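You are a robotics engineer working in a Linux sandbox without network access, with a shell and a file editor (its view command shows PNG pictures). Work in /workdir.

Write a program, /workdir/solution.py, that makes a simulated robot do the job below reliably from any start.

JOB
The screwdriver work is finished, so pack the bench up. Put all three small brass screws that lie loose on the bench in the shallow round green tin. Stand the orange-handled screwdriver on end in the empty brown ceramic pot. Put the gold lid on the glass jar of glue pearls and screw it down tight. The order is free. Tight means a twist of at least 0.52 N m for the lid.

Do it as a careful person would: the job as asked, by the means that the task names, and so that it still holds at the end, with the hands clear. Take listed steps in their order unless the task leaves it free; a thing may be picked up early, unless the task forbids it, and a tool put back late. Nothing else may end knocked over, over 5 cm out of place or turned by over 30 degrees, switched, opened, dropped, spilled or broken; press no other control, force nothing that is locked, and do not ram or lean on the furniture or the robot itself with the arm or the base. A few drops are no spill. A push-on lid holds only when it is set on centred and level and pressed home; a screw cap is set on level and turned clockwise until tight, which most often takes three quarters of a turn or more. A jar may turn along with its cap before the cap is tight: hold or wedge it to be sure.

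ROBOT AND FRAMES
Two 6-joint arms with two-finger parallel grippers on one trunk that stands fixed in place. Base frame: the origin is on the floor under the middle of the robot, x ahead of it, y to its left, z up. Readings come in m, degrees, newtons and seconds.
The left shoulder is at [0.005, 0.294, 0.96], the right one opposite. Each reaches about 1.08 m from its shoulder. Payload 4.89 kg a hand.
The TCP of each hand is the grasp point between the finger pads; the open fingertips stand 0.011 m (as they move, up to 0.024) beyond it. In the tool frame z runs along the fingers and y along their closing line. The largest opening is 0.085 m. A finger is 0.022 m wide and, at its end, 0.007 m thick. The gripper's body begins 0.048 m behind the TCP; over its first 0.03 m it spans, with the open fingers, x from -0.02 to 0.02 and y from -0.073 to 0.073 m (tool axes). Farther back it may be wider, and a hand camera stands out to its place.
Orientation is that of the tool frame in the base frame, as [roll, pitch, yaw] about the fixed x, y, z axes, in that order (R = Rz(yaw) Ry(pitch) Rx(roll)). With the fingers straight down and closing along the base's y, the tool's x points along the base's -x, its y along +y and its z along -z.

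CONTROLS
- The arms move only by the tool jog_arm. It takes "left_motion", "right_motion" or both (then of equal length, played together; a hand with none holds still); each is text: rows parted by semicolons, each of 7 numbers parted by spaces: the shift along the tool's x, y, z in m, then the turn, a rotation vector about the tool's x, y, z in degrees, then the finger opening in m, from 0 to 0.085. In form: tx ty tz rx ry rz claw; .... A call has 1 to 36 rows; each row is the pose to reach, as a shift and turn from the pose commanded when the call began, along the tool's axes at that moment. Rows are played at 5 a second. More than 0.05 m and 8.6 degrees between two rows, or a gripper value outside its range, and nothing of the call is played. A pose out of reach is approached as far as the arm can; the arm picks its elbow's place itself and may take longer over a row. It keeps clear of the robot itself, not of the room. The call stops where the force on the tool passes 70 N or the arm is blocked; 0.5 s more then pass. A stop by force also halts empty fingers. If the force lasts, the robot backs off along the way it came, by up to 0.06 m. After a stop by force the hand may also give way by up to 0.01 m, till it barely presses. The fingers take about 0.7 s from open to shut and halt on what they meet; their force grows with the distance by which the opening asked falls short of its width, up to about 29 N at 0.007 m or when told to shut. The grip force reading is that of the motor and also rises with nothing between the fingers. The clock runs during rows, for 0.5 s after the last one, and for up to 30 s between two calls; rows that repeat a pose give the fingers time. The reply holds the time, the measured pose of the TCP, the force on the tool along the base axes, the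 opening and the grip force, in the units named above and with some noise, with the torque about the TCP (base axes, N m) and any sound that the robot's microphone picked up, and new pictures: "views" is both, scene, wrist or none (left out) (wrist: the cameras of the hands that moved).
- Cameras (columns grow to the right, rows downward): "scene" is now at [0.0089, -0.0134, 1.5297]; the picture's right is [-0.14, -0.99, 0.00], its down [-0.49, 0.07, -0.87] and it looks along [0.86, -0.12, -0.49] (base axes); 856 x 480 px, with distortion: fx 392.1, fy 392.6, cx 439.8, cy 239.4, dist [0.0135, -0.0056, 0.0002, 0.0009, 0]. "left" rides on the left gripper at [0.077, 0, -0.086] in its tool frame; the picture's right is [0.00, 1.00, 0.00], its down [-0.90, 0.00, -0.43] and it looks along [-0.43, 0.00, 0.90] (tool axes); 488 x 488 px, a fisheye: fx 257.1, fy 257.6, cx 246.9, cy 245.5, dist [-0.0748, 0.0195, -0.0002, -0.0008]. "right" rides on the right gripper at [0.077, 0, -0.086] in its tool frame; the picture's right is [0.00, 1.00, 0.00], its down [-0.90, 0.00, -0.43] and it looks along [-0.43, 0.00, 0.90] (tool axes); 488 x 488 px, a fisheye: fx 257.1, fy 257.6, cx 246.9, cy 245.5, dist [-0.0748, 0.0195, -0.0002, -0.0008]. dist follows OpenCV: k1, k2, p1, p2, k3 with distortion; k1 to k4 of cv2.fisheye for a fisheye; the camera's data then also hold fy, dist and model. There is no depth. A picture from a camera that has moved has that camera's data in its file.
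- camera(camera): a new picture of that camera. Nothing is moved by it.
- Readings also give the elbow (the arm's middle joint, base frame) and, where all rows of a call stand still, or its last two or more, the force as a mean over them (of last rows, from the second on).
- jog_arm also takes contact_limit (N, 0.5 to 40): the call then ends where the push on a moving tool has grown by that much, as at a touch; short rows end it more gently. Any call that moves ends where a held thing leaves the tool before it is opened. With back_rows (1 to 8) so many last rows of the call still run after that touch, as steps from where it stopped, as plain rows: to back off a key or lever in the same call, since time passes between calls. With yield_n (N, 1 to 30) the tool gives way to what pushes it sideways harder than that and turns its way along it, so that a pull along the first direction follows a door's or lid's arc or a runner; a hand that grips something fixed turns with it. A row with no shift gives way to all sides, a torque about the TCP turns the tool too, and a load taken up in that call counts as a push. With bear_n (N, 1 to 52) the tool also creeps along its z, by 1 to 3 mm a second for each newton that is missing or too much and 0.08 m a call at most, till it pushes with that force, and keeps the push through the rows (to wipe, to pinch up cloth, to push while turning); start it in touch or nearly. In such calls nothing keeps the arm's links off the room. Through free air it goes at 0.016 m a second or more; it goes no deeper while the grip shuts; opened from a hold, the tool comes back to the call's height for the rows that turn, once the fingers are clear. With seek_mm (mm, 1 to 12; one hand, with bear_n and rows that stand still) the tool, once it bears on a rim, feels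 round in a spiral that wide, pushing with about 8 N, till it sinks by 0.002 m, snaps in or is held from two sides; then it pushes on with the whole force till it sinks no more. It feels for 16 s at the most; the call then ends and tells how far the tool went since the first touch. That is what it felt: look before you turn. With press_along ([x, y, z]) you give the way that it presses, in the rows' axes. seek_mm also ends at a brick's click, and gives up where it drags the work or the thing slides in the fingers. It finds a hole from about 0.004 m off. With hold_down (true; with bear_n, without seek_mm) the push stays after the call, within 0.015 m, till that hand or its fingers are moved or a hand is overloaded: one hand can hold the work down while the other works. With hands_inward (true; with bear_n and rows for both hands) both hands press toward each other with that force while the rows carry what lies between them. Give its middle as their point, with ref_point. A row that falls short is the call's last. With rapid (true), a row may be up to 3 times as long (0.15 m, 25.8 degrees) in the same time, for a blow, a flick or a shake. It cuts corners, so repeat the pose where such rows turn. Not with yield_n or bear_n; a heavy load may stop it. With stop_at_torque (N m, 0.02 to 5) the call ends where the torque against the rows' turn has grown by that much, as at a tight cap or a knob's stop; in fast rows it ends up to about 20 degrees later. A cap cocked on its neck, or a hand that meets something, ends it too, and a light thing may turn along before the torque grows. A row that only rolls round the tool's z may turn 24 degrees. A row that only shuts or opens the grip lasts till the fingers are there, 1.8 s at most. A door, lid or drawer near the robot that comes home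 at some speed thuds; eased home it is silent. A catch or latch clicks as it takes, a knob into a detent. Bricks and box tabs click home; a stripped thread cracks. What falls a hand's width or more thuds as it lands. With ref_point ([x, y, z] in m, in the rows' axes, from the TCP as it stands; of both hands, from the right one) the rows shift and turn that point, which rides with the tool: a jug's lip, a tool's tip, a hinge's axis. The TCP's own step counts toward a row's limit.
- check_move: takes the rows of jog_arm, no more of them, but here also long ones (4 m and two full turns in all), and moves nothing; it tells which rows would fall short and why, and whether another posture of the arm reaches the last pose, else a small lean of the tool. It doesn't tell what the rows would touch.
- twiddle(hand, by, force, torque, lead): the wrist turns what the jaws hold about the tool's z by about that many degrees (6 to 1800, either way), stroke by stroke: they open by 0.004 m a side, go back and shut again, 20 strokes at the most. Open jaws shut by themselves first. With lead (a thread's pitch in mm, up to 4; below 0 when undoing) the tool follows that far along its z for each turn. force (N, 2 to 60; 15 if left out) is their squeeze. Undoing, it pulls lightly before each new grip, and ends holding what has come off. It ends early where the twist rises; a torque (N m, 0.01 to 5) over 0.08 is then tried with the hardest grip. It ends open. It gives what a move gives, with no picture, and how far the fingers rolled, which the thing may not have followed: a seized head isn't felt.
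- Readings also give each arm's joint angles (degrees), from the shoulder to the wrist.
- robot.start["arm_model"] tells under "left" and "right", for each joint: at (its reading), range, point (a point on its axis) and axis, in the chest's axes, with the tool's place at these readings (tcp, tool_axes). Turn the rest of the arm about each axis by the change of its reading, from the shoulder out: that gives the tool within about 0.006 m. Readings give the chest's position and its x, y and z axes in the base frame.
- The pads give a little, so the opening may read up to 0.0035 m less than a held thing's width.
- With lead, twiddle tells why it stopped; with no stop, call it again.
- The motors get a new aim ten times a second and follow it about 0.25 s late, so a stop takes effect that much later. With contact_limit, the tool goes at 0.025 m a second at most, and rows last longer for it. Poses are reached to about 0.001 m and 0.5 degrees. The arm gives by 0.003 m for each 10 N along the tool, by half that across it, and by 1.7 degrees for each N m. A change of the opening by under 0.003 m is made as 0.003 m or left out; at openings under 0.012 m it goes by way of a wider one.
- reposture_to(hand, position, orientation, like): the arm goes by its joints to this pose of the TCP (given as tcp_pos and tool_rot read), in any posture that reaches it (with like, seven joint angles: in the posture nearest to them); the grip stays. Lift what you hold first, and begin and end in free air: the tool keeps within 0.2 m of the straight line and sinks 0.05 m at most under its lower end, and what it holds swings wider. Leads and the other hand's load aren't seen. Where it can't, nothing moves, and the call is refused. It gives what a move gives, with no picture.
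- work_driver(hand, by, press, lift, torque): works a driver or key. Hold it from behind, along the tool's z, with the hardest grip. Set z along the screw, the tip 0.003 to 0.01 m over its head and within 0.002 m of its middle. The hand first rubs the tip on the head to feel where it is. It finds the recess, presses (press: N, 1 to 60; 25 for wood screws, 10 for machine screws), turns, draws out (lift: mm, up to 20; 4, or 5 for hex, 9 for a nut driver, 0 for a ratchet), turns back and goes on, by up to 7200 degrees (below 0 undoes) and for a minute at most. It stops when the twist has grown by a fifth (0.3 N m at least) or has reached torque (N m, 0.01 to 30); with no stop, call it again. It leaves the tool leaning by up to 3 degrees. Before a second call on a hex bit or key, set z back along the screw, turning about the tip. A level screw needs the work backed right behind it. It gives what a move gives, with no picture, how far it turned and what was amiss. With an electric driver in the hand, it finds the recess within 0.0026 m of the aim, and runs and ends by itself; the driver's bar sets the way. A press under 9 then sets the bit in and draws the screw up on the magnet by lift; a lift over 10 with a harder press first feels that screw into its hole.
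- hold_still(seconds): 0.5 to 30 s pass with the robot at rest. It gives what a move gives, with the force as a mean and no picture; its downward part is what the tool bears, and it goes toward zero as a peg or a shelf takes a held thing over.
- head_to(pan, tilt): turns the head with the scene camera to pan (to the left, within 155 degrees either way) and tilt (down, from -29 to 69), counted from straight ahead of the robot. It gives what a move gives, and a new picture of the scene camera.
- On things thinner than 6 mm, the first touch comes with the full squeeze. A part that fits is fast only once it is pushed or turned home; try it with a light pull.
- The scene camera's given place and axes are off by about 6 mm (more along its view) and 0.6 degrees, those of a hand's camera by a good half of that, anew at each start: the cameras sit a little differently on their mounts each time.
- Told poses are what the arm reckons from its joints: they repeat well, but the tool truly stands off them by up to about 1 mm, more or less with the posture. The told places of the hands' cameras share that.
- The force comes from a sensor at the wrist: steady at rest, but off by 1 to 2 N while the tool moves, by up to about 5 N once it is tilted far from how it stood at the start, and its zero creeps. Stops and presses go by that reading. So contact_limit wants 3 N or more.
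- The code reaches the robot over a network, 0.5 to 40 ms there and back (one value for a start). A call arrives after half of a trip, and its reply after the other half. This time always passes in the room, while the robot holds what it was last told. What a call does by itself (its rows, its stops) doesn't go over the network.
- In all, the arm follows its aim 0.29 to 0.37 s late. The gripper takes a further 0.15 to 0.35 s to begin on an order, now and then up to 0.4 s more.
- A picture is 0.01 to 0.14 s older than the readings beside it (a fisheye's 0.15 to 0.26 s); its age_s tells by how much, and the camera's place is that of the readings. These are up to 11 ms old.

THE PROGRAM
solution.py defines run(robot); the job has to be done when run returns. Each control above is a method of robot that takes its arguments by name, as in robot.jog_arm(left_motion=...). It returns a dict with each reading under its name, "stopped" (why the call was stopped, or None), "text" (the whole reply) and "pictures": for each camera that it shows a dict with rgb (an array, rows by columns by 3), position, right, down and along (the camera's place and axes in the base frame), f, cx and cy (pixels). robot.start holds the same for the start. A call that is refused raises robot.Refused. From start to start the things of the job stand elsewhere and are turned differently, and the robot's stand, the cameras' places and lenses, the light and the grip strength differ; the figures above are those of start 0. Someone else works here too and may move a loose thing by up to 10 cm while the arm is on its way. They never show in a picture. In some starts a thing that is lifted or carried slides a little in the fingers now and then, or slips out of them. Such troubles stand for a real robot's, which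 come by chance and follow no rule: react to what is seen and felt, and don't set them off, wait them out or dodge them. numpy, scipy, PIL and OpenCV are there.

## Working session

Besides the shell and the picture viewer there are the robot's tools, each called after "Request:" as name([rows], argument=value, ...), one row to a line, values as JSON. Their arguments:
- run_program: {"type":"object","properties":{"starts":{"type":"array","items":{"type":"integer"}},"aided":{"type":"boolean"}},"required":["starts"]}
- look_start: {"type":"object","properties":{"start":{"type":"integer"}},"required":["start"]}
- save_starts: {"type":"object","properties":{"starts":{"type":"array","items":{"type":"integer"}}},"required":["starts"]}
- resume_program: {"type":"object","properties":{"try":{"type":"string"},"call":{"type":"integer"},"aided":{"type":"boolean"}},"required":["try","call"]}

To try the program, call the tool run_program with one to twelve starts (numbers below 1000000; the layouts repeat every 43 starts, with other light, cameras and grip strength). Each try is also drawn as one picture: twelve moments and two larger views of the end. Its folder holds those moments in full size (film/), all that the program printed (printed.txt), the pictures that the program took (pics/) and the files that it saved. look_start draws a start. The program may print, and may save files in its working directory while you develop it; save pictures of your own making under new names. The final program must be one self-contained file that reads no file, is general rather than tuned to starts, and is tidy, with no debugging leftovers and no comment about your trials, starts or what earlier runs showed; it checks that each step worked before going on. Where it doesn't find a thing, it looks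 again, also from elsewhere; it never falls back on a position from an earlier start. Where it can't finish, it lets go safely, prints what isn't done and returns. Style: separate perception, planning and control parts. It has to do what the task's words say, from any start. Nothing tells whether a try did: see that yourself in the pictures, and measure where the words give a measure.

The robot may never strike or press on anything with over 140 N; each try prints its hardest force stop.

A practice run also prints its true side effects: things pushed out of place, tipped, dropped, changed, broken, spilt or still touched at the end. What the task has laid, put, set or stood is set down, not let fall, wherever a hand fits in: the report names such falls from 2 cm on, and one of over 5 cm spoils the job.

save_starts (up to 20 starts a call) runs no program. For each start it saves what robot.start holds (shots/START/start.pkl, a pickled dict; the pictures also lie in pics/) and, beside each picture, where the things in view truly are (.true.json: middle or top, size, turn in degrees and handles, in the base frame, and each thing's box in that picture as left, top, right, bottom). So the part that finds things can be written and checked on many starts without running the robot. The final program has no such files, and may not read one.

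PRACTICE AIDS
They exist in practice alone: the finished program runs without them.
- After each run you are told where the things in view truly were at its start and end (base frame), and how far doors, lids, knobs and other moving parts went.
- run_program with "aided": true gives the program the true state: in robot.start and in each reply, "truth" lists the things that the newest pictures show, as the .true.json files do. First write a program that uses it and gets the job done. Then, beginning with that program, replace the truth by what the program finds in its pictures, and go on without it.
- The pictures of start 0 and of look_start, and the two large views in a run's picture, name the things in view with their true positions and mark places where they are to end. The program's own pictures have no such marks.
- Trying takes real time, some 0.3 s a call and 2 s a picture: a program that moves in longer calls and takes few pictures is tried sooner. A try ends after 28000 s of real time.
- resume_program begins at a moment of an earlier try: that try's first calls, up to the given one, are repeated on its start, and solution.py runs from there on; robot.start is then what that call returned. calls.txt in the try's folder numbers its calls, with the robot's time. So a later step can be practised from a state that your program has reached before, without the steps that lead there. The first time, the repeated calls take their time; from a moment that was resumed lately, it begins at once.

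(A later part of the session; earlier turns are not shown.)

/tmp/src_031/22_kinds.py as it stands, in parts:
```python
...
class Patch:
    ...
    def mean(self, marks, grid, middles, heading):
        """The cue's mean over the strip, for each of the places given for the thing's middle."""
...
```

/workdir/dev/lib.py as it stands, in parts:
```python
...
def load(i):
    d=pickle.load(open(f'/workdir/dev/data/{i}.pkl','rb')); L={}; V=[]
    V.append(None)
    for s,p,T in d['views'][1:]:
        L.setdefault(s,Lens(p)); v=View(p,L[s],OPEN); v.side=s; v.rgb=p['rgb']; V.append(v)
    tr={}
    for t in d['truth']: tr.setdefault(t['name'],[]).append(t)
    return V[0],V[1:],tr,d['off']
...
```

```bash
cd /workdir; cat /tmp/u1.py; ls runs | tr '\n' ' '; echo; ls shots | tr '\n' ' '; ls runs/031_start66 | head; ls runs/031_start66/pics | head -30; cat dev/pics.py; cat dev/trace.py; cat dev/fault.py
```

```text
exec(open('/workdir/dev/lib.py').read())
def runviews(run):
    D=pickle.load(open(f'/workdir/runs/{run}/log.pkl','rb')); out=[]; L={}
    for n,side,r,R in D['log']:
        if side=='scene': out.append(None); continue
        p=r['pictures'][side]
        if side not in L: L[side]=Lens(p); L[side].mount=D['mounts'][side]
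        v=View(p,L[side],R[side+'_width']); v.rgb=p['rgb']; v.truth=r.get('truth',[]); out.append(v)
    return D,out
def runworld(run,which=0):
    D=pickle.load(open(f'/workdir/runs/{run}/log.pkl','rb'))
    B=Bench(); B.level,B.edge,B.relief=D['level'],D['edge'],D['relief']
    seen={}
    for n,side,r,R in (D['log'][:9] if which==0 else D['log'][-9:]):
        for t in r.get('truth',[]):
            if t['name'] in KINDS: seen[(t['name'],round(t['centre'][0],2),round(t['centre'][1],2))]=t
    for t in seen.values(): B.things.append(Thing(KINDS[t['name']],level_pose(at_height(t['centre'],B.level),t['yaw'])))
    H=[FakeHand('left'),FakeHand('right')]
    return B,H,Planner(B,H)
003_start0 004_start0 005_start0 006_start0 007_start0 008_start0 009_start0 010_start2 010_start3 011_start0 011_start1 011_start10 011_start11 011_start12 011_start14 011_start15 011_start16 011_start4 011_start5 011_start7 011_start8 012_start17 012_start18 012_start20 012_start21 012_start22 012_start23 012_start25 012_start27 012_start28 012_start29 013_start0 013_start1 013_start15 013_start2 013_start21 013_start23 013_start28 013_start29 013_start4 013_start5 014_start1 015_start0 015_start12 015_start2 015_start3 015_start4 015_start5 016_start12 017_start3 018_start3 019_start12 020_start1 020_start25 021_start1 022_start12 022_start28 022_start3 022_start5 022_start6 022_start9 023_start1 023_start25 024_start17 024_start21 024_start28 024_start5 025_start14 025_start17 025_start21 025_start5 026_start10 026_start11 026_start13 026_start14 026_start15 026_start16 026_start18 026_start19 026_start20 026_start22 026_start7 026_start8 027_start0 027_start1 027_start11 027_start12 027_start21 027_start23 027_start25 027_start29 028_start0 028_start1 028_start12 028_start23 028_start25 028_start29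 029_start13 029_start15 029_start19 029_start20 029_start22 029_start23 029_start24 029_start25 029_start26 029_start27 029_start29 029_start3 030_start26 030_start45 030_start47 030_start49 030_start52 030_start55 030_start57 030_start60 030_start63 030_start69 030_start71 030_start72 031_start43 031_start44 031_start48 031_start50 031_start51 031_start53 031_start54 031_start59 031_start61 031_start64 031_start66 031_start67 
0 1 10 11 12 13 14 15 16 17 18 19 2 20 21 22 23 24 25 26 27 28 29 3 4 5 6 7 8 9 calls.txt
film
film.png
log.pkl
pics
printed.txt
solution.py
trace.txt
000_left.json
000_left.png
000_right.json
000_right.png
000_scene.json
000_scene.png
004_left.json
004_left.png
006_left.json
006_left.png
009_left.json
009_left.png
011_left.json
011_left.png
014_left.json
014_left.png
016_left.json
016_left.png
020_right.json
020_right.png
023_right.json
023_right.png
026_right.json
026_right.png
028_right.json
028_right.png
031_right.json
031_right.png
033_right.json
033_right.png
import sys,pickle,cv2,numpy as np
run=sys.argv[1]; cols=int(sys.argv[2]); L=pickle.load(open(f'/workdir/runs/{run}/log.pkl','rb'))['log']; ims=[]
for a in sys.argv[3:]:
    k,*crop=a.split(':'); n,side,r,_=L[int(k)]; im=r['pictures'][side]['rgb'][...,::-1].copy()
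    if crop:
        x,y,h=map(int,crop[0].split(',')); im=cv2.resize(im[max(y-h,0):y+h,max(x-h,0):x+h],(488,488),interpolation=cv2.INTER_CUBIC)
    cv2.putText(im,k,(5,20),0,0.6,(0,255,255),2); ims.append(im)
while len(ims)%cols: ims.append(ims[0]*0)
cv2.imwrite('/workdir/dev/v.png',np.vstack([np.hstack(ims[i:i+cols]) for i in range(0,len(ims),cols)]))


# ---- development tracing (not part of the final program)
import pickle, time, functools, traceback
_LOG = []; _TRUTH = {}; _T0 = time.process_time()
_NAMES = {'green tin': 'tin', 'brush jar': 'pot', 'jar of glue pearls': 'jar', 'lid': 'lid', 'cross screwdriver': 'screwdriver', 'spare capstan': 'screw'}
_file = open('trace.txt', 'w')
def _say(*a):
    print(*a, file=_file, flush=True)
def _desc(T):
    y, l, r = Rotation.from_matrix(T[:3, :3]).as_euler('xyz', degrees=True)[::-1]
    return '(%.4f %.4f %.4f h%d l%d r%d)' % (T[0, 3], T[1, 3], T[2, 3] - 0.935, round(wrap(y - 180)), round(l), round(wrap(180 - r)))
_N = [0]; _JOB = []; _RIG = []
_call = Rig.call
def _traced_call(self, control, **k):
    _N[0] += 1; _RIG[:] = [self]
    r = _call(self, control, **k)
    side = k.get('hand') or k.get('camera') or ('left' if 'left_motion' in k else 'right')
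    extra = ' '.join(l for l in r['text'].split('\n') if ': [' not in l and not l.startswith(('time', 'left_', 'right_', 'taken')))[:150]
    if control == 'camera':
        _LOG.append((_N[0], side, r, dict(self.readings, pictures=None)))
        _TRUTH.clear()
        for t in r.get('truth', []):
            if t['name'] in _NAMES: _TRUTH.setdefault(_NAMES[t['name']], []).append(t)
        _say('   ', _N[0], 'camera', side, 'pic', len(_LOG) - 1)
        for h in _JOB[0].worker.hands:
            if h.load and h.side == side:
                _LOG[-1][3]['load'] = (h.load.thing.kind.name, h.load.local)
                F = h.pose @ h.load.local; k_ = h.load.thing.kind
                mid = transform(F, [[0, 0, k_.axis_height if isinstance(k_, Long) else k_.height / 2]])[0]
                for t in sorted(_TRUTH.get(k_.name, []), key=lambda t: np.linalg.norm(t['centre'] - mid))[:1]:
                    _say('  LOAD', k_.name, 'pic', len(_LOG) - 1, 'true-expected in tool mm', (h.pose[:3, :3].T @ (t['centre'] - mid) * 1e3).round(), 'tilt', t['tilt'])
    elif control != 'hold_still':
        R = self.readings
        T = make_pose(R[side + '_tcp_pos'], Rotation.from_euler('xyz', R[side + '_tool_rot'], degrees=True).as_matrix())
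        _say('   ', _N[0], '%.0fs' % R['time'], side[0], control[:3], len(k.get(side + '_motion', '').split(';')), ''.join(x[0] for x in k if x not in (side + '_motion',)), _desc(T), 'w%.4f' % R[side + '_width'], R[side + '_contact_force'], 'g%.0f' % R[side + '_grip_force'], 'Tz', R[side + '_torque'][2], extra)
    return r
Rig.call = _traced_call
def _err(thing):
    c = _TRUTH.get(thing.kind.name)
    txt = '%s (%.4f %.4f h%d) fit %.2f' % (thing.kind.name, *thing.place[:2], thing.heading, thing.fit)
    if not c: return txt
    t = min(c, key=lambda t: apart(t['centre'], thing.place))
    return txt + ' err (%.0f %.0f) z%.3f yaw%+.0f tilt%d' % (*((thing.place[:2] - t['centre'][:2]) * 1e3), t['centre'][2] - 0.935, wrap(thing.heading - t['yaw']), t['tilt'])
def _wrap(cls, name, after=None):
    f = getattr(cls, name)
    @functools.wraps(f)
    def g(*a, **k):
        _say(name, *[x.kind.name for x in a if isinstance(x, Thing)], 'cpu %.0f' % (time.process_time() - _T0))
        try:
            r = f(*a, **k)
        except Trouble as e:
            _say('!!', name, e, {n: [(t['centre'], t['tilt']) for t in v] for n, v in _TRUTH.items()} if name == 'relocate' else ''); raise
        except Exception as e:
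            if not getattr(e, 'told', 0): print(traceback.format_exc()); e.told = 1
            raise
        if after: _say('  ->', after(r, *a))
        return r
    setattr(cls, name, g)
_wrap(Bench, 'relocate', lambda r, s, t, *a: _err(t))
_wrap(Bench, 'review')
_wrap(Bench, 'find_things', lambda r, s, *a: 'level %.4f edge %.3f\n     ' % (s.level, s.edge) + '\n     '.join(map(_err, s.things)))
_wrap(Planner, 'transfer', lambda r, *a: r and '%s %s o%.3f cost %.1f' % (r[0].side, _desc(r[1].pose), r[1].opening, r[1].cost))
_wrap(Planner, 'capping', lambda r, *a: r and '%s %s t%d/%d cost %.1f' % (r.holder.side, _desc(r.hold), r.heading, r.sweep, r.cost))
_wrap(Hand, 'wrench', lambda r, *a: r)
for _n in ('pick', 'place', 'inspect', 'take_hold', 'screw_down', 'survey', 'put_back'): _wrap(Worker, _n)
_wrap(Hand, 'sense', lambda r, *a: r.round(2).tolist())
_orange = orange_area
def orange_area(p, r, v):
    x = _orange(p, r, v)
    _say('  ORANGE %s %.0f %.2f' % ('butt' if r < 0.02 else 'collar', x[0] * 1e6, x[1]))
    return x
for _n in ('pack_screws', 'seal_jar', 'stand_driver'): _wrap(Job, _n)
_screws_in = screws_in
def screws_in(tin, view):
    r = _screws_in(tin, view); _say('  TIN count', r[0], 'area %.0f' % (len(r[1]) * 5 * 0.25), 'pic', len(_LOG) - 1); return r
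def run(robot):
    job = Job(robot); _JOB.append(job)
    try:
        job.run()
    except Exception:
        print(traceback.format_exc())
    finally:
        pickle.dump(dict(log=_LOG, mounts={h.side: h.lens.mount for h in job.worker.hands}, level=job.bench.level, edge=job.bench.edge, relief=job.bench.relief), open('log.pkl', 'wb'))
        print('calls', _N[0], 'time', _RIG[0].readings['time'], 'cpu %.0f' % (time.process_time() - _T0))

# ---- experiment: self-made faults, to exercise the recoveries
_FAULTS = {(0.898, -0.501): ['takeoff'], (0.744, -0.464): ['shifted'], (0.764, -0.442): ['seat', 'jarlower'],
           (0.792, -0.357): ['dropdriver', 'stand'], (0.828, -0.293): ['hold', 'missed'], (0.872, -0.534): ['droplid', 'loose']}
_armed = []
def _fire(name):
    if name in _armed:
        _armed.remove(name); print('FAULT', name, 'at call', _N[0]); _say('!! FAULT', name, name); return True
_screw_down = Worker.screw_down
def _sd(self, *a):
    global LEAST_TURN, ENOUGH_TWIST
    LEAST_TURN = 400.0 if _fire('takeoff') else 150.0
    ENOUGH_TWIST = 0.6
    if _fire('loose'):
        w = Hand.wrench; Hand.wrench = lambda *a: 0.1
        try: return _screw_down(self, *a)
        finally: Hand.wrench = w
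    return _screw_down(self, *a)
Worker.screw_down = _sd
_butt = butt_shows; _nb = [0]
def butt_shows(*a):
    r = _butt(*a)
    if r and _fire('shifted'): return False
    if not r and _fire('missed'): return True
    return r
_seat = Worker.seat_lid
def _sl(hand, pose):
    if _fire('seat'):
        hand.move(shifted(pose, 0.015 * UP)); raise Trouble('forced')
    _seat(hand, pose)
Worker.seat_lid = staticmethod(_sl)
_lower = Worker.lower
def _lw(hand, *a):
    if hand.load.thing.kind is SHUT_JAR and _fire('jarlower'): raise Trouble('forced')
    _lower(hand, *a)
Worker.lower = staticmethod(_lw)
_take = Worker.take_hold
def _th(self, *a):
    _take(self, *a)
    if _fire('hold'): raise Trouble('forced')
Worker.take_hold = _th
_go = Worker.go
def _g(self, hand, pose, but=()):
    k = hand.load and hand.load.thing.kind
    if (k is DRIVER and _fire('dropdriver')) or (k is LID and _fire('droplid')):
        way = self.planner.route(hand, pose, but); hand.follow(way[:max(1, 2 * len(way) // 3)])
        hand.let_go(); raise Trouble('forced drop')
    if k is SCREW and _fire('stand'):
        # stand the screw on its head beside where it lay
        load = hand.load; s = load.thing
        frames = np.array([make_pose(s.place + 0.0145 * UP - turn(UP, h) @ turn(LEFT, 90.0) @ [0, 0, 0.004], turn(UP, h) @ turn(LEFT, 90.0)) for h in range(0, 360, 10)])
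        poses = frames @ np.linalg.inv(load.local)
        c = self.planner.strain(hand, [shifted(poses, 0.01 * UP)], 0.02, but=(s,))
        print('stand costs', c.min())
    _go(self, hand, pose, but)
Worker.go = _g
_run = run
def run(robot):
    tin = [t['centre'] for t in robot.start['truth'] if t['name'] == 'green tin']
    for p, f in _FAULTS.items():
        if tin and apart(tin[0], p) < 0.003: _armed.extend(x for x in f if x != 'stand')
    print('armed', _armed)
    _run(robot)
```

```bash
cd /workdir; cat dev/lib.py; cat > /tmp/e1.py <<'E'
import pickle,glob,os,numpy as np
rows=[]
for d in sorted(glob.glob('/workdir/runs/02[2-9]_*')+glob.glob('/workdir/runs/03*')):
    if not os.path.exists(d+'/log.pkl'): continue
    try: L=pickle.load(open(d+'/log.pkl','rb'))['log']
    except Exception as e: continue
    for s in ('left','right'):
        ims=[r['pictures'][s]['rgb'] for n,side,r,R in L[:12] if side==s]
        if len(ims)<3: continue
        med=[];sat=[]
        for im in ims:
            p=im[60:300,120:370].reshape(-1,3).astype(float)
            w=(p[:,0]>=p[:,1])&(p[:,1]>p[:,2]*1.05)&(p[:,1]>47)
            med.append(np.median(p[w],axis=0) if w.any() else [0,0,0]); sat.append((np.minimum(p[:,0],p[:,1])>240).mean())
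        rows.append((os.path.basename(d),s,np.max(med,axis=0),np.min(med,axis=0),max(sat)))
rows.sort(key=lambda r:-r[2][1])
for r in rows[:25]+rows[-10:]: print(r[0],r[1],r[2],r[3],'%.2f'%r[4])
print(len(rows))
E
OMP_NUM_THREADS=1 timeout 550 python3 /tmp/e1.py
```

```text
import glob,pickle,sys,time
src=''.join(open(f).read() for f in sorted(glob.glob('/workdir/src/*.py')))
if 'class Trouble' not in src: src='class Trouble(Exception): pass\n'+src
open('/tmp/sol_all.py','w').write(src)
exec(compile(src,'/tmp/sol_all.py','exec'))
STARTS=sorted(int(f.split('/')[-1][:-4]) for f in glob.glob('/workdir/dev/data/*.pkl'))
def load(i):
    d=pickle.load(open(f'/workdir/dev/data/{i}.pkl','rb')); L={}; V=[]
    V.append(None)
    for s,p,T in d['views'][1:]:
        L.setdefault(s,Lens(p)); v=View(p,L[s],OPEN); v.side=s; v.rgb=p['rgb']; V.append(v)
    tr={}
    for t in d['truth']: tr.setdefault(t['name'],[]).append(t)
    return V[0],V[1:],tr,d['off']
def topdown(a):
    return np.ascontiguousarray(a[::-1,::-1])
def save(img,name='/workdir/dev/v.png'):
    cv2.imwrite(name,np.clip(img,0,255).astype('u1')[...,::-1] if img.ndim==3 else np.clip(img,0,255).astype('u1'))
def loadc(i):
    sc,V,tr,off=load(i); z,a,b=pickle.load(open('/workdir/dev/mounts.pkl','rb'))[i]
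    V[0].lens.mount=a; V[-1].lens.mount=b
    return sc,V,tr,off,z
class FakeHand:
    def __init__(s,side):
        s.side=side; s.arm=Arm(pickle.load(open('/workdir/shots/0/start.pkl','rb')),side); s.joints=PARKED.copy(); s.opening=s.width=OPEN; s.load=None; s.wrist=1
    @property
    def pose(s): return s.arm.poses(s.joints)
KINDS={'green tin':TIN,'brush jar':POT,'jar of glue pearls':JAR,'lid':LID,'cross screwdriver':DRIVER,'spare capstan':SCREW}
LAYOUTS=[i for i in STARTS if i<100]
def world(i):
    B=Bench(); B.level,B.edge,B.relief=pickle.load(open(f'/workdir/dev/benches/{i}.pkl','rb'))
    for t in pickle.load(open(f'/workdir/dev/data/{i}.pkl','rb'))['truth']:
        if t['name'] in KINDS: B.things.append(Thing(KINDS[t['name']],level_pose(at_height(t['centre'],B.level),t['yaw'])))
    H=[FakeHand('left'),FakeHand('right')]
    return B,H,Planner(B,H)
def describe(T):
    y,l,r=Rotation.from_matrix(T[:3,:3]).as_euler('xyz',degrees=True)[::-1]
    return 'h%d l%d r%d'%(wrap(y-180),round(l),round(wrap(180-r)))
031_start66 left [255. 251. 194.] [252. 213. 163.] 0.70
031_start50 left [254. 228. 172.] [148. 135. 117.] 0.35
031_start54 right [253. 222. 177.] [161. 136. 104.] 0.08
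026_start8 right [240. 215. 171.] [120. 108.  86.] 0.10
024_start21 right [250. 214. 165.] [173. 145. 109.] 0.08
026_start11 right [243. 211. 161.] [185. 158. 117.] 0.07
031_start61 left [235. 203. 157.] [127. 117. 101.] 0.04
031_start48 right [240. 200. 144.] [184. 149. 103.] 0.06
022_start9 right [233. 195. 146.] [167. 137. 100.] 0.09
025_start21 right [226. 194. 149.] [177. 150. 112.] 0.08
031_start51 right [221. 194. 149.] [151. 130. 100.] 0.00
026_start18 right [225. 193. 146.] [150. 127.  93.] 0.01
025_start21 left [228. 191. 147.] [148. 122.  91.] 0.01
024_start21 left [227. 190. 146.] [152. 125.  94.] 0.01
026_start18 left [218. 190. 147.] [165. 143. 108.] 0.00
029_start3 right [236. 190. 144.] [156. 125.  93.] 0.00
031_start67 right [222. 187. 139.] [119. 107.  82.] 0.02
030_start47 right [222. 186. 143.] [135. 109.  81.] 0.00
031_start51 left [217. 186. 145.] [176. 146. 110.] 0.02
024_start17 right [210. 185. 143.] [141. 121.  90.] 0.01
025_start17 right [210. 185. 143.] [141. 121.  90.] 0.01
025_start5 right [216. 185. 153.] [164. 138. 111.] 0.07
030_start63 right [210. 185. 147.] [124. 105.  80.] 0.01
022_start5 right [215. 184. 152.] [164. 139. 111.] 0.07
024_start5 right [215. 184. 152.] [164. 139. 111.] 0.07
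030_start69 left [177. 138.  98.] [145. 110.  77.] 0.01
030_start45 left [157. 136. 104.] [137. 117.  89.] 0.00
030_start57 left [168. 136.  96.] [137. 108.  77.] 0.00
030_start72 left [152. 135.  97.] [131. 114.  82.] 0.01
026_start15 left [148. 134. 104.] [114. 101.  81.] 0.01
029_start15 left [148. 134. 104.] [114. 101.  81.] 0.01
030_start60 left [158. 134.  99.] [130. 111.  84.] 0.00
022_start12 left [151. 132.  98.] [128. 110.  83.] 0.01
031_start53 left [161. 131.  91.] [146. 115.  78.] 0.01
031_start43 left [150. 126.  94.] [115.  96.  72.] 0.00
124
```

```bash
cd /workdir; python3 dev/pics.py 031_start66 4 0 1 2 3 4 5 6 7 8 9 10 11; cat runs/031_start66/pics/004_left.json; head -60 runs/031_start66/trace.txt | cut -c1-200
```

```text
{"position": [0.699, 0.3903, 1.2042], "right": [0.4981, 0.8671, -0.0044], "down": [0.7834, -0.4478, 0.4309], "along": [0.3717, -0.2182, -0.9024], "f": 257.1, "cx": 246.9, "cy": 245.5, "fy": 257.6, "dist": [-0.0748, 0.0195, -0.0002, -0.0008], "model": "fisheye", "age_s": 0.24}survey cpu 0
    1 5s r jog 15  (0.4168 -0.6164 0.3198 h0 l0 r0) w0.0853 [-0.3, 0.5, -0.6] g0 Tz -0.01 
    2 9s l jog 18  (0.7667 0.3521 0.1837 h-30 l0 r0) w0.0853 [-0.6, 0.1, 0.5] g0 Tz 0.01 
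    3 camera left pic 0
    4 12s l jog 11  (0.8528 0.2749 0.1837 h-80 l0 r0) w0.0853 [-0.8, 0.3, 0.0] g0 Tz 0.0 
    5 camera left pic 1
    6 15s l jog 8  (0.8151 0.1333 0.1835 h-110 l0 r0) w0.0853 [-0.4, 0.0, 0.3] g0 Tz 0.0 
    7 camera left pic 2
    8 20s l jog 19  (0.6768 0.2499 0.1843 h0 l0 r0) w0.0853 [0.1, 0.1, 0.4] g0 Tz 0.01 
    9 camera left pic 3
    10 22s l jog 7  (0.7519 0.1460 0.1838 h20 l0 r0) w0.0853 [0.3, 0.2, -0.1] g0 Tz 0.0 
    11 camera left pic 4
    12 26s l jog 16  (0.8158 0.1413 0.1841 h110 l0 r0) w0.0853 [-0.5, 0.2, 0.2] g0 Tz 0.01 
    13 camera left pic 5
    14 31s l jog 22  (0.4154 0.6147 0.3200 h0 l0 r0) w0.0853 [0.1, -0.1, 0.2] g0 Tz 0.01 
    15 35s r jog 14  (0.7465 -0.4804 0.1842 h30 l0 r0) w0.0853 [-0.7, -0.5, -1.0] g0 Tz 0.0 
    16 camera right pic 6
    17 39s r jog 15  (0.8332 -0.3580 0.1844 h110 l0 r0) w0.0853 [0.7, 0.1, -1.7] g0 Tz 0.0 
    18 camera right pic 7
    19 44s r jog 22  (0.7528 -0.3465 0.1838 h-20 l0 r0) w0.0853 [0.4, 0.5, -0.8] g0 Tz 0.01 
    20 camera right pic 8
    21 48s r jog 16  (0.8334 -0.2926 0.1834 h-110 l0 r0) w0.0853 [0.7, 0.1, -0.5] g0 Tz 0.0 
    22 camera right pic 9
    23 51s r jog 9  (0.8315 -0.1661 0.1840 h-70 l0 r0) w0.0853 [0.7, 0.3, -1.0] g0 Tz 0.01 
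    24 camera right pic 10
    25 54s r jog 15  (0.6968 -0.1064 0.1843 h10 l0 r0) w0.0853 [1.3, 0.1, -0.8] g0 Tz 0.0 
    26 camera right pic 11
    27 59s r jog 21  (0.4177 -0.6164 0.3220 h0 l0 r0) w0.0853 [0.5, 1.1, -0.4] g0 Tz -0.01 
find_things cpu 9
  -> level 0.9357 edge 0.582
     tin (0.8019 -0.4158 h0) fit 0.81 err (-0 0) z0.010 yaw-93 tilt0
     pot (0.7787 0.0559 h0) fit 0.86 err (-1 -1) z0.042 yaw-66 tilt0
     jar (0.6281 0.2602 h0) fit 0.53 err (-2 -1) z0.054 yaw-122 tilt0
     lid (0.7182 0.2492 h0) fit 0.45
     screwdriver (0.6180 0.0025 h90) fit 0.46 err (1 1) z0.015 yaw+0 tilt0
     screw (0.7540 -0.3465 h-145) fit 0.74 err (-1 -2) z0.005 yaw+1 tilt0
     screw (0.6630 -0.2175 h159) fit 0.70 err (-1 1) z0.005 yaw+3 tilt0
     screw (0.7730 -0.1530 h118) fit 0.43 err (0 0) z0.005 yaw+3 tilt0
pack_screws cpu 45
inspect tin cpu 45
    28 94s r jog 19  (0.8015 -0.3400 0.1128 h90 l0 r0) w0.0853 [0.1, 0.6, -0.5] g0 Tz 0.0 
    29 camera right pic 12
review cpu 46
relocate tin cpu 47
  -> tin (0.8027 -0.4162 h0) fit 0.88 err (1 -0) z0.010 yaw-93 tilt0
  TIN count 0 area 0 pic 12
pick screw cpu 47
transfer screw cpu 47
  -> right (0.7465 -0.3515 0.0243 h34 l0 r0) o0.028 cost 0.2
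    30 99s r jog 11  (0.7467 -0.3525 0.0842 h35 l0 r0) w0.0288 [0.3, 0.6, -1.2] g0 Tz 0.0 
    31 camera right pic 13
review cpu 47
relocate screw cpu 48
  -> screw (0.7540 -0.3465 h-147) fit 0.95 err (-1 -2) z0.005 yaw-1 tilt0
transfer screw cpu 48
  -> right (0.7464 -0.3513 0.0243 h32 l0 r0) o0.028 cost 0.0
    32 101s r jog 4  (0.7463 -0.3503 0.0840 h32 l0 r0) w0.0288 [0.7, 0.8, -1.3] g0 Tz 0.0 
    33 106s r jog 23 c (0.7466 -0.3514 0.0244 h32 l0 r0) w0.0288 [-0.2, 0.6, 0.4] g0 Tz 0.01 stopped in row 22 (right hand): the force on the tool changed by as much as was asked; the commanded pose n
    34 108s r jog 2  (0.7466 -0.3514 0.0244 h32 l0 r0) w0.0288 [-0.3, 0.4, -0.3] g0 Tz 0.0 
    35 109s r jog 3  (0.7466 -0.3514 0.0248 h32 l0 r0) w0.0216 [0.1, 0.4, 0.7] g0 Tz 0.01 
```

View /workdir/dev/v.png

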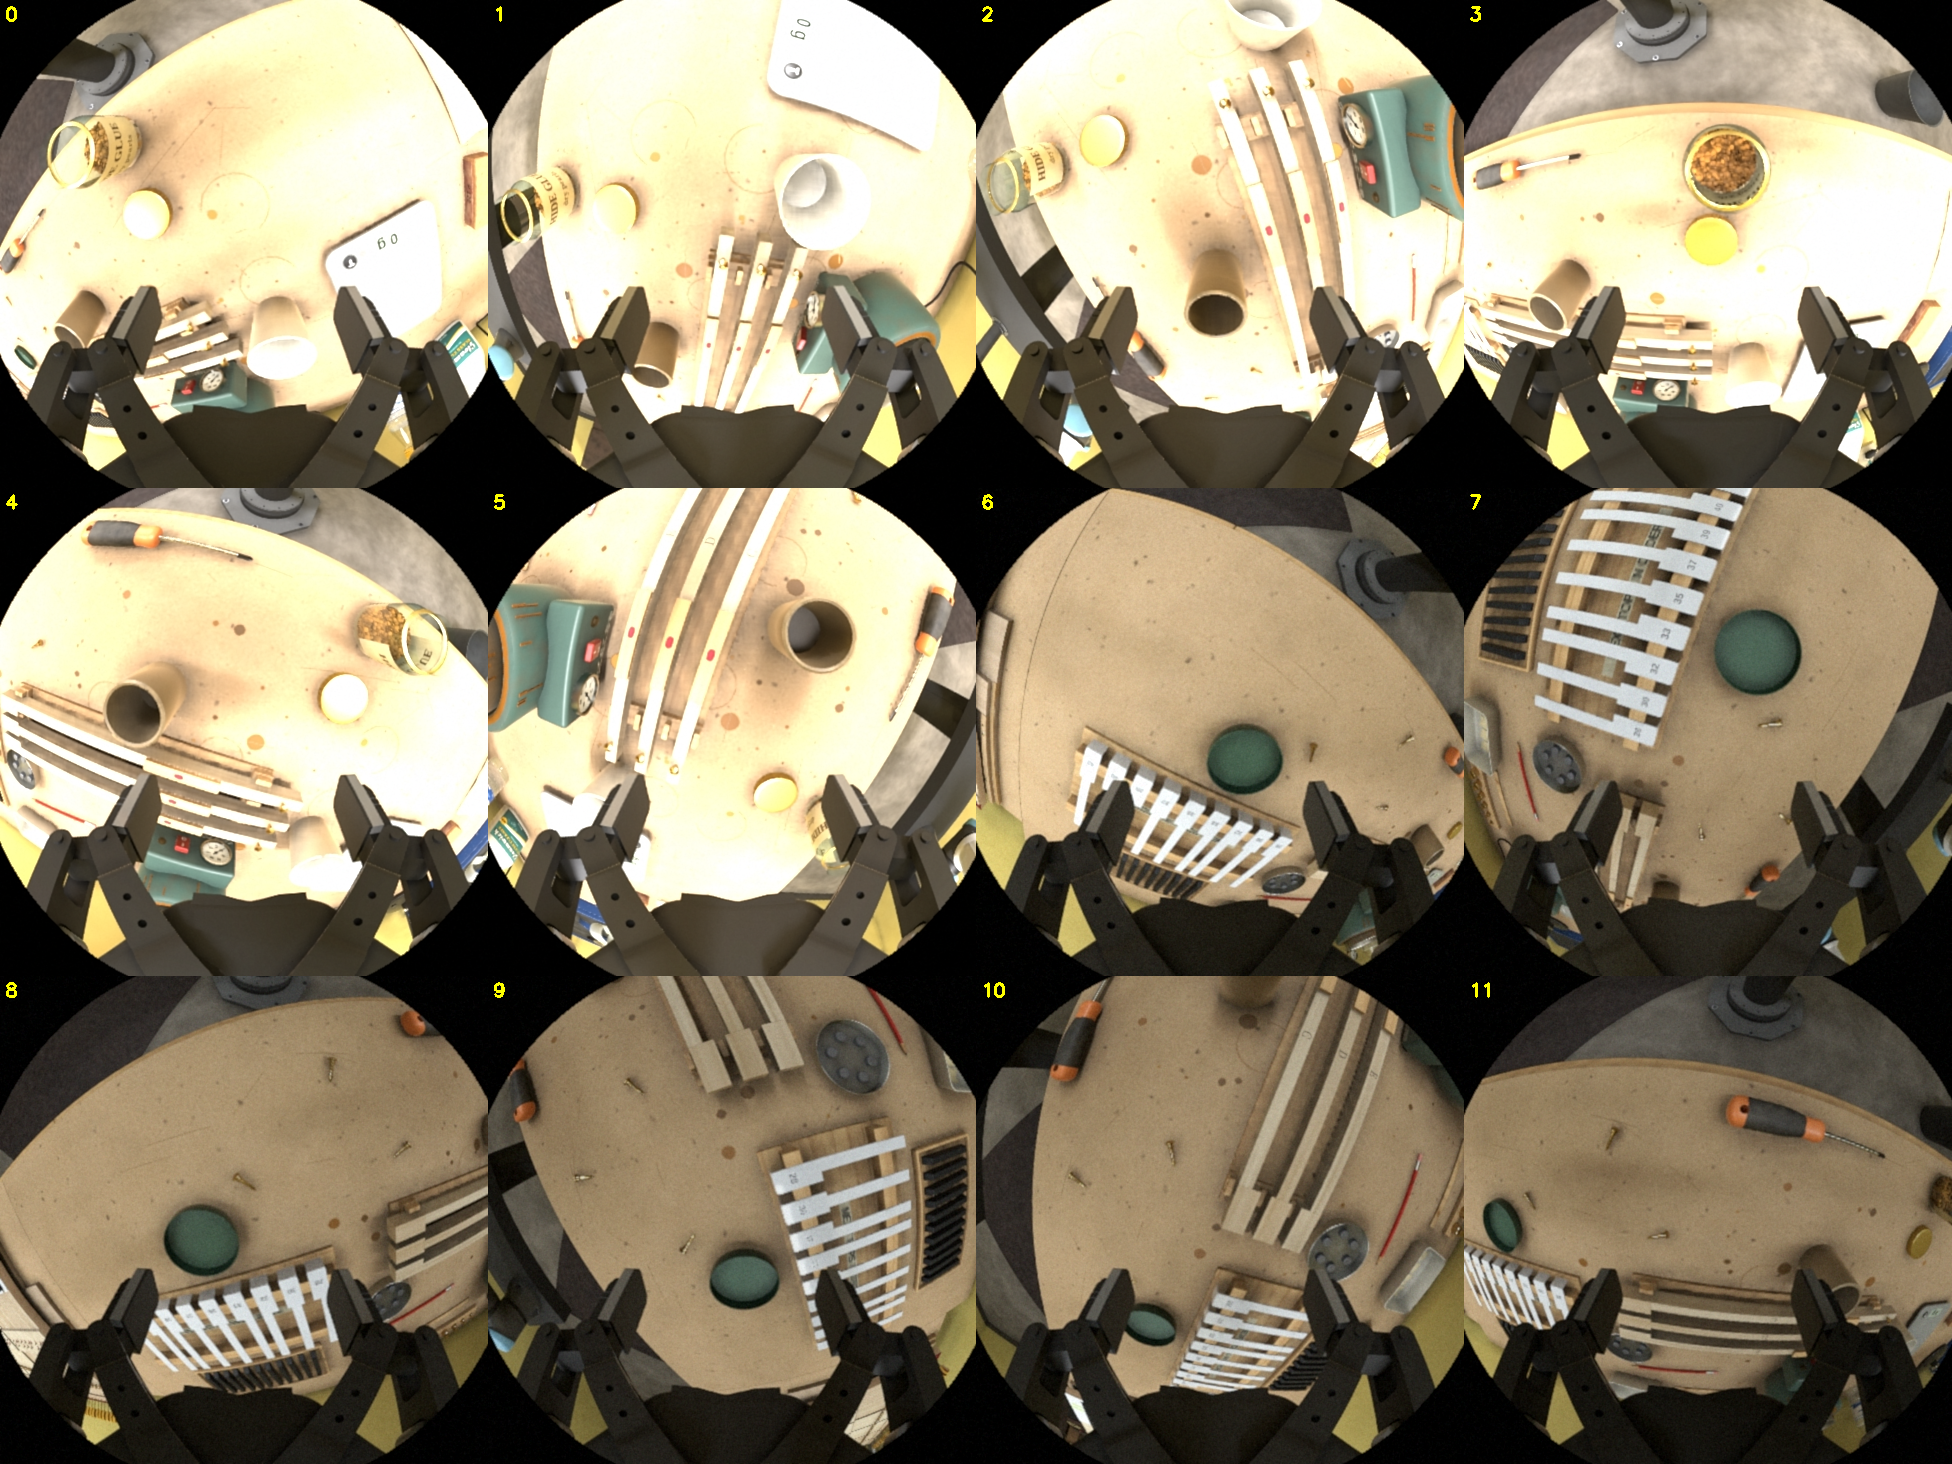

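```bash
cd /workdir; python3 dev/pics.py 031_start50 6 0 1 2 3 4 5; cp dev/v.png /tmp/a.png; python3 dev/pics.py 031_start54 6 6 7 8 9 10 11; python3 - <<'E'
import cv2,numpy as np
a=cv2.imread('/tmp/a.png');b=cv2.imread('/workdir/dev/v.png')
c=[]
for s in ('left','right','scene'):
    im=cv2.imread(f'/workdir/runs/031_start66/pics/000_{s}.png'); c.append(cv2.resize(im,(im.shape[1]*488//im.shape[0],488)))
c=np.hstack(c); c=np.pad(c,((0,0),(0,a.shape[1]-c.shape[1]),(0,0)))
cv2.imwrite('/workdir/dev/v.png',cv2.resize(np.vstack([a,b,c]),None,fx=0.62,fy=0.62,interpolation=cv2.INTER_AREA))
E
```

```text
(no output)
```

View /workdir/dev/v.png

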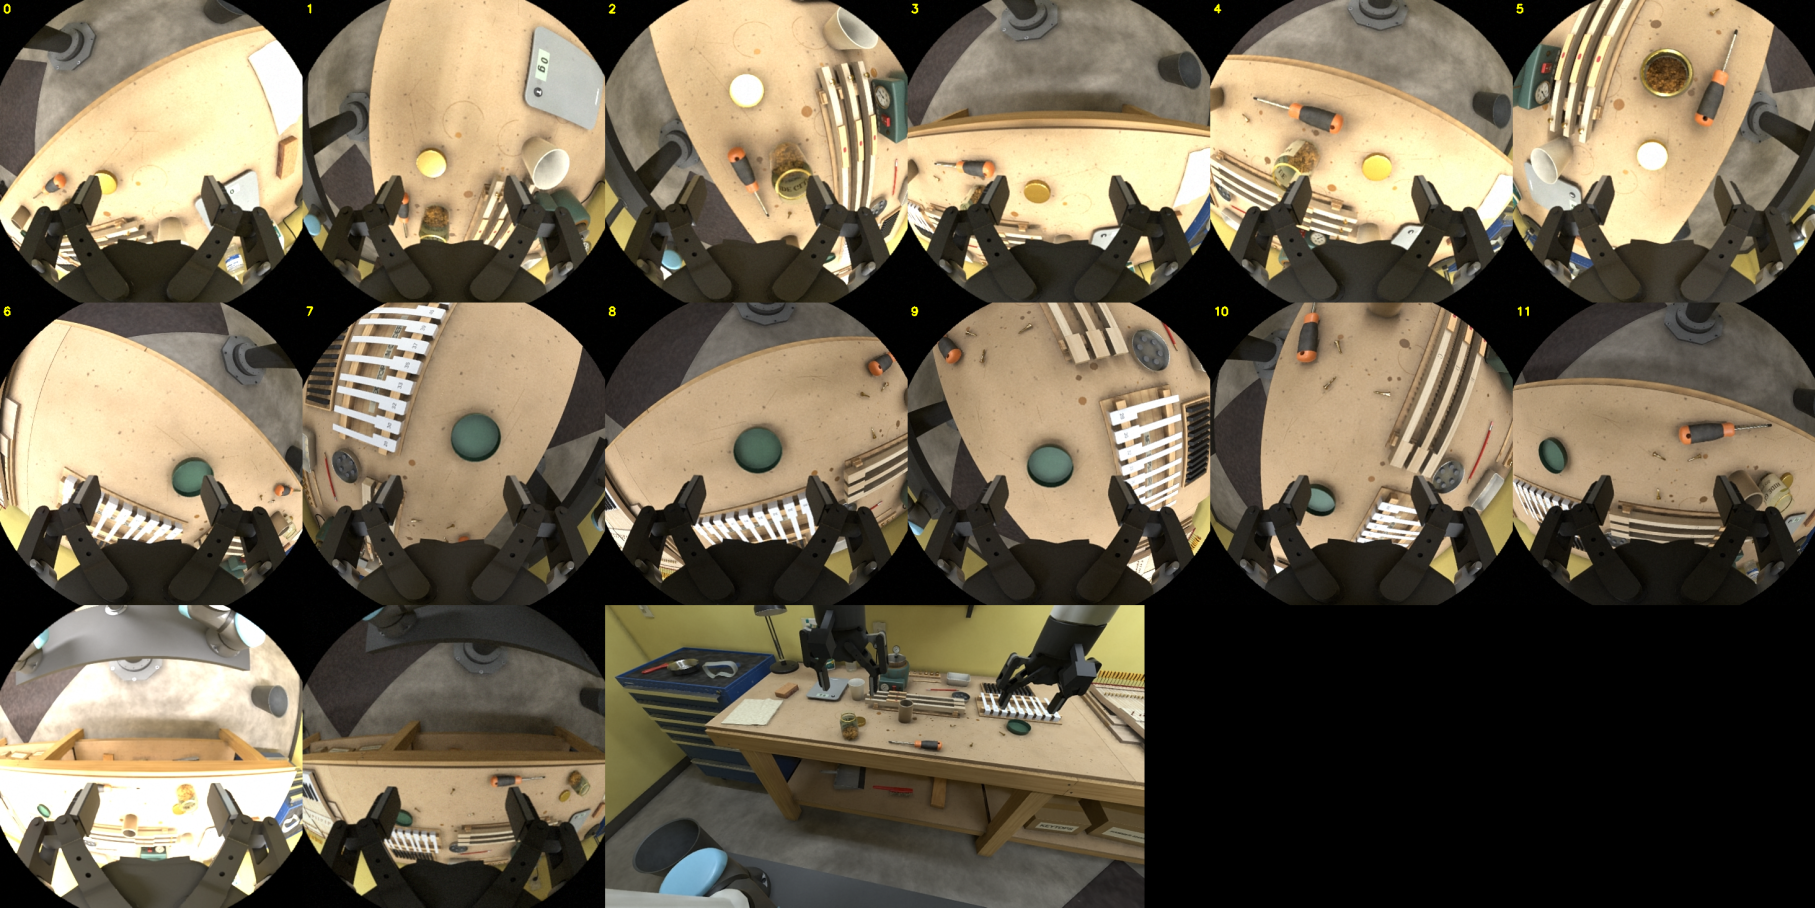

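Request:
save_starts(starts=[86,87,88,89,90,91,92,93,94,95,96,97,98,99,100,101,102,103,104,105])

```text
shots/86: start.pkl, pics/000_scene.true.json, pics/000_right.true.json, pics/000_left.true.json
shots/87: start.pkl, pics/000_scene.true.json, pics/000_right.true.json, pics/000_left.true.json
shots/88: start.pkl, pics/000_scene.true.json, pics/000_right.true.json, pics/000_left.true.json
shots/89: start.pkl, pics/000_scene.true.json, pics/000_right.true.json, pics/000_left.true.json
shots/90: start.pkl, pics/000_scene.true.json, pics/000_right.true.json, pics/000_left.true.json
shots/91: start.pkl, pics/000_scene.true.json, pics/000_right.true.json, pics/000_left.true.json
shots/92: start.pkl, pics/000_scene.true.json, pics/000_right.true.json, pics/000_left.true.json
shots/93: start.pkl, pics/000_scene.true.json, pics/000_right.true.json, pics/000_left.true.json
shots/94: start.pkl, pics/000_scene.true.json, pics/000_right.true.json, pics/000_left.true.json
shots/95: start.pkl, pics/000_scene.true.json, pics/000_right.true.json, pics/000_left.true.json
shots/96: start.pkl, pics/000_scene.true.json, pics/000_right.true.json, pics/000_left.true.json
shots/97: start.pkl, pics/000_scene.true.json, pics/000_right.true.json, pics/000_left.true.json
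shots/98: start.pkl, pics/000_scene.true.json, pics/000_right.true.json, pics/000_left.true.json
shots/99: start.pkl, pics/000_scene.true.json, pics/000_right.true.json, pics/000_left.true.json
shots/100: start.pkl, pics/000_scene.true.json, pics/000_right.true.json, pics/000_left.true.json
shots/101: start.pkl, pics/000_scene.true.json, pics/000_right.true.json, pics/000_left.true.json
shots/102: start.pkl, pics/000_scene.true.json, pics/000_right.true.json, pics/000_left.true.json
shots/103: start.pkl, pics/000_scene.true.json, pics/000_right.true.json, pics/000_left.true.json
shots/104: start.pkl, pics/000_scene.true.json, pics/000_right.true.json, pics/000_left.true.json
shots/105: start.pkl, pics/000_scene.true.json, pics/000_right.true.json, pics/000_left.true.json
```

Request:
save_starts(starts=[106,107,108,109,110,111,112,113,114,115,129,130,131,132,133,134,135,136,137,138])

```text
shots/106: start.pkl, pics/000_scene.true.json, pics/000_right.true.json, pics/000_left.true.json
shots/107: start.pkl, pics/000_scene.true.json, pics/000_right.true.json, pics/000_left.true.json
shots/108: start.pkl, pics/000_scene.true.json, pics/000_right.true.json, pics/000_left.true.json
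shots/109: start.pkl, pics/000_scene.true.json, pics/000_right.true.json, pics/000_left.true.json
shots/110: start.pkl, pics/000_scene.true.json, pics/000_right.true.json, pics/000_left.true.json
shots/111: start.pkl, pics/000_scene.true.json, pics/000_right.true.json, pics/000_left.true.json
shots/112: start.pkl, pics/000_scene.true.json, pics/000_right.true.json, pics/000_left.true.json
shots/113: start.pkl, pics/000_scene.true.json, pics/000_right.true.json, pics/000_left.true.json
shots/114: start.pkl, pics/000_scene.true.json, pics/000_right.true.json, pics/000_left.true.json
shots/115: start.pkl, pics/000_scene.true.json, pics/000_right.true.json, pics/000_left.true.json
shots/129: start.pkl, pics/000_scene.true.json, pics/000_right.true.json, pics/000_left.true.json
shots/130: start.pkl, pics/000_scene.true.json, pics/000_right.true.json, pics/000_left.true.json
shots/131: start.pkl, pics/000_scene.true.json, pics/000_right.true.json, pics/000_left.true.json
shots/132: start.pkl, pics/000_scene.true.json, pics/000_right.true.json, pics/000_left.true.json
shots/133: start.pkl, pics/000_scene.true.json, pics/000_right.true.json, pics/000_left.true.json
shots/134: start.pkl, pics/000_scene.true.json, pics/000_right.true.json, pics/000_left.true.json
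shots/135: start.pkl, pics/000_scene.true.json, pics/000_right.true.json, pics/000_left.true.json
shots/136: start.pkl, pics/000_scene.true.json, pics/000_right.true.json, pics/000_left.true.json
shots/137: start.pkl, pics/000_scene.true.json, pics/000_right.true.json, pics/000_left.true.json
shots/138: start.pkl, pics/000_scene.true.json, pics/000_right.true.json, pics/000_left.true.json
```

Request:
save_starts(starts=[139,140,141,142,143,144,145,146,147,148,149,150,151,152,153,154,155,156,157,158])

```text
shots/139: start.pkl, pics/000_scene.true.json, pics/000_right.true.json, pics/000_left.true.json
shots/140: start.pkl, pics/000_scene.true.json, pics/000_right.true.json, pics/000_left.true.json
shots/141: start.pkl, pics/000_scene.true.json, pics/000_right.true.json, pics/000_left.true.json
shots/142: start.pkl, pics/000_scene.true.json, pics/000_right.true.json, pics/000_left.true.json
shots/143: start.pkl, pics/000_scene.true.json, pics/000_right.true.json, pics/000_left.true.json
shots/144: start.pkl, pics/000_scene.true.json, pics/000_right.true.json, pics/000_left.true.json
shots/145: start.pkl, pics/000_scene.true.json, pics/000_right.true.json, pics/000_left.true.json
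shots/146: start.pkl, pics/000_scene.true.json, pics/000_right.true.json, pics/000_left.true.json
shots/147: start.pkl, pics/000_scene.true.json, pics/000_right.true.json, pics/000_left.true.json
shots/148: start.pkl, pics/000_scene.true.json, pics/000_right.true.json, pics/000_left.true.json
shots/149: start.pkl, pics/000_scene.true.json, pics/000_right.true.json, pics/000_left.true.json
shots/150: start.pkl, pics/000_scene.true.json, pics/000_right.true.json, pics/000_left.true.json
shots/151: start.pkl, pics/000_scene.true.json, pics/000_right.true.json, pics/000_left.true.json
shots/152: start.pkl, pics/000_scene.true.json, pics/000_right.true.json, pics/000_left.true.json
shots/153: start.pkl, pics/000_scene.true.json, pics/000_right.true.json, pics/000_left.true.json
shots/154: start.pkl, pics/000_scene.true.json, pics/000_right.true.json, pics/000_left.true.json
shots/155: start.pkl, pics/000_scene.true.json, pics/000_right.true.json, pics/000_left.true.json
shots/156: start.pkl, pics/000_scene.true.json, pics/000_right.true.json, pics/000_left.true.json
shots/157: start.pkl, pics/000_scene.true.json, pics/000_right.true.json, pics/000_left.true.json
shots/158: start.pkl, pics/000_scene.true.json, pics/000_right.true.json, pics/000_left.true.json
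```

```bash
cd /workdir; cat > /tmp/e2.py <<'E'
import glob,os,numpy as np,cv2
rows=[]
ds=sorted(glob.glob('/workdir/shots/*'))+sorted(glob.glob('/workdir/runs/03[01]_*'))
for d in ds:
    for s in ('left','right'):
        im=cv2.imread(f'{d}/pics/000_{s}.png')[...,::-1].astype(float)
        rr,cc=np.indices(im.shape[:2]); m=np.hypot(rr-245,cc-247)<240
        rows.append((os.path.basename(d),s,im[m].mean(),(im[m].min(axis=1)>240).mean(),np.percentile(im[m][:,1],[50,90,99]),im[440:480,200:290].mean()))
rows.sort(key=lambda r:-r[2])
for r in rows[:22]+rows[-10:]: print(r[0],r[1],'%.0f %.3f'%(r[2],r[3]),r[4],'%.0f'%r[5])
print(len(rows), np.percentile([r[2] for r in rows],[5,25,50,75,90,95]))
E
python3 /tmp/e2.py
```

```text
031_start66 left 176 0.203 [185. 255. 255.] 65
145 right 135 0.054 [125. 254. 255.] 43
031_start48 right 133 0.011 [134. 255. 255.] 40
112 left 132 0.026 [130. 245. 255.] 34
151 left 128 0.026 [128. 254. 255.] 44
150 left 127 0.012 [125. 247. 255.] 40
150 right 124 0.009 [119. 235. 255.] 37
031_start51 left 123 0.004 [122. 231. 255.] 38
031_start50 left 123 0.019 [122. 251. 255.] 46
8 left 122 0.012 [120. 232. 254.] 35
145 left 122 0.014 [117. 238. 255.] 32
031_start54 right 122 0.020 [117. 251. 255.] 32
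112 right 120 0.011 [115. 223. 252.] 31
11 right 118 0.014 [110. 235. 255.] 41
8 right 118 0.014 [114. 231. 255.] 31
138 right 117 0.008 [108. 237. 255.] 35
151 right 116 0.003 [114. 222. 236.] 27
25 left 115 0.011 [112. 221. 254.] 37
101 right 114 0.007 [108. 224. 252.] 31
136 left 114 0.006 [105. 222. 255.] 33
9 right 114 0.009 [108. 220. 255.] 33
87 left 111 0.006 [104. 217. 255.] 30
107 left 74 0.000 [ 67. 158. 200.] 20
139 left 74 0.000 [ 70. 147. 193.] 19
14 right 73 0.000 [ 65. 144. 202.] 22
031_start50 right 73 0.000 [ 66. 146. 195.] 20
147 right 71 0.000 [ 62. 155. 210.] 16
030_start72 left 71 0.000 [ 68. 153. 195.] 18
20 right 71 0.000 [ 61. 146. 188.] 18
6 right 71 0.000 [ 61. 153. 190.] 17
142 right 70 0.000 [ 63. 153. 183.] 16
91 left 70 0.000 [ 67. 146. 182.] 20
228 [ 77.55561206  87.58111255  94.39285629 102.31576748 109.81022415
 121.16546456]
```

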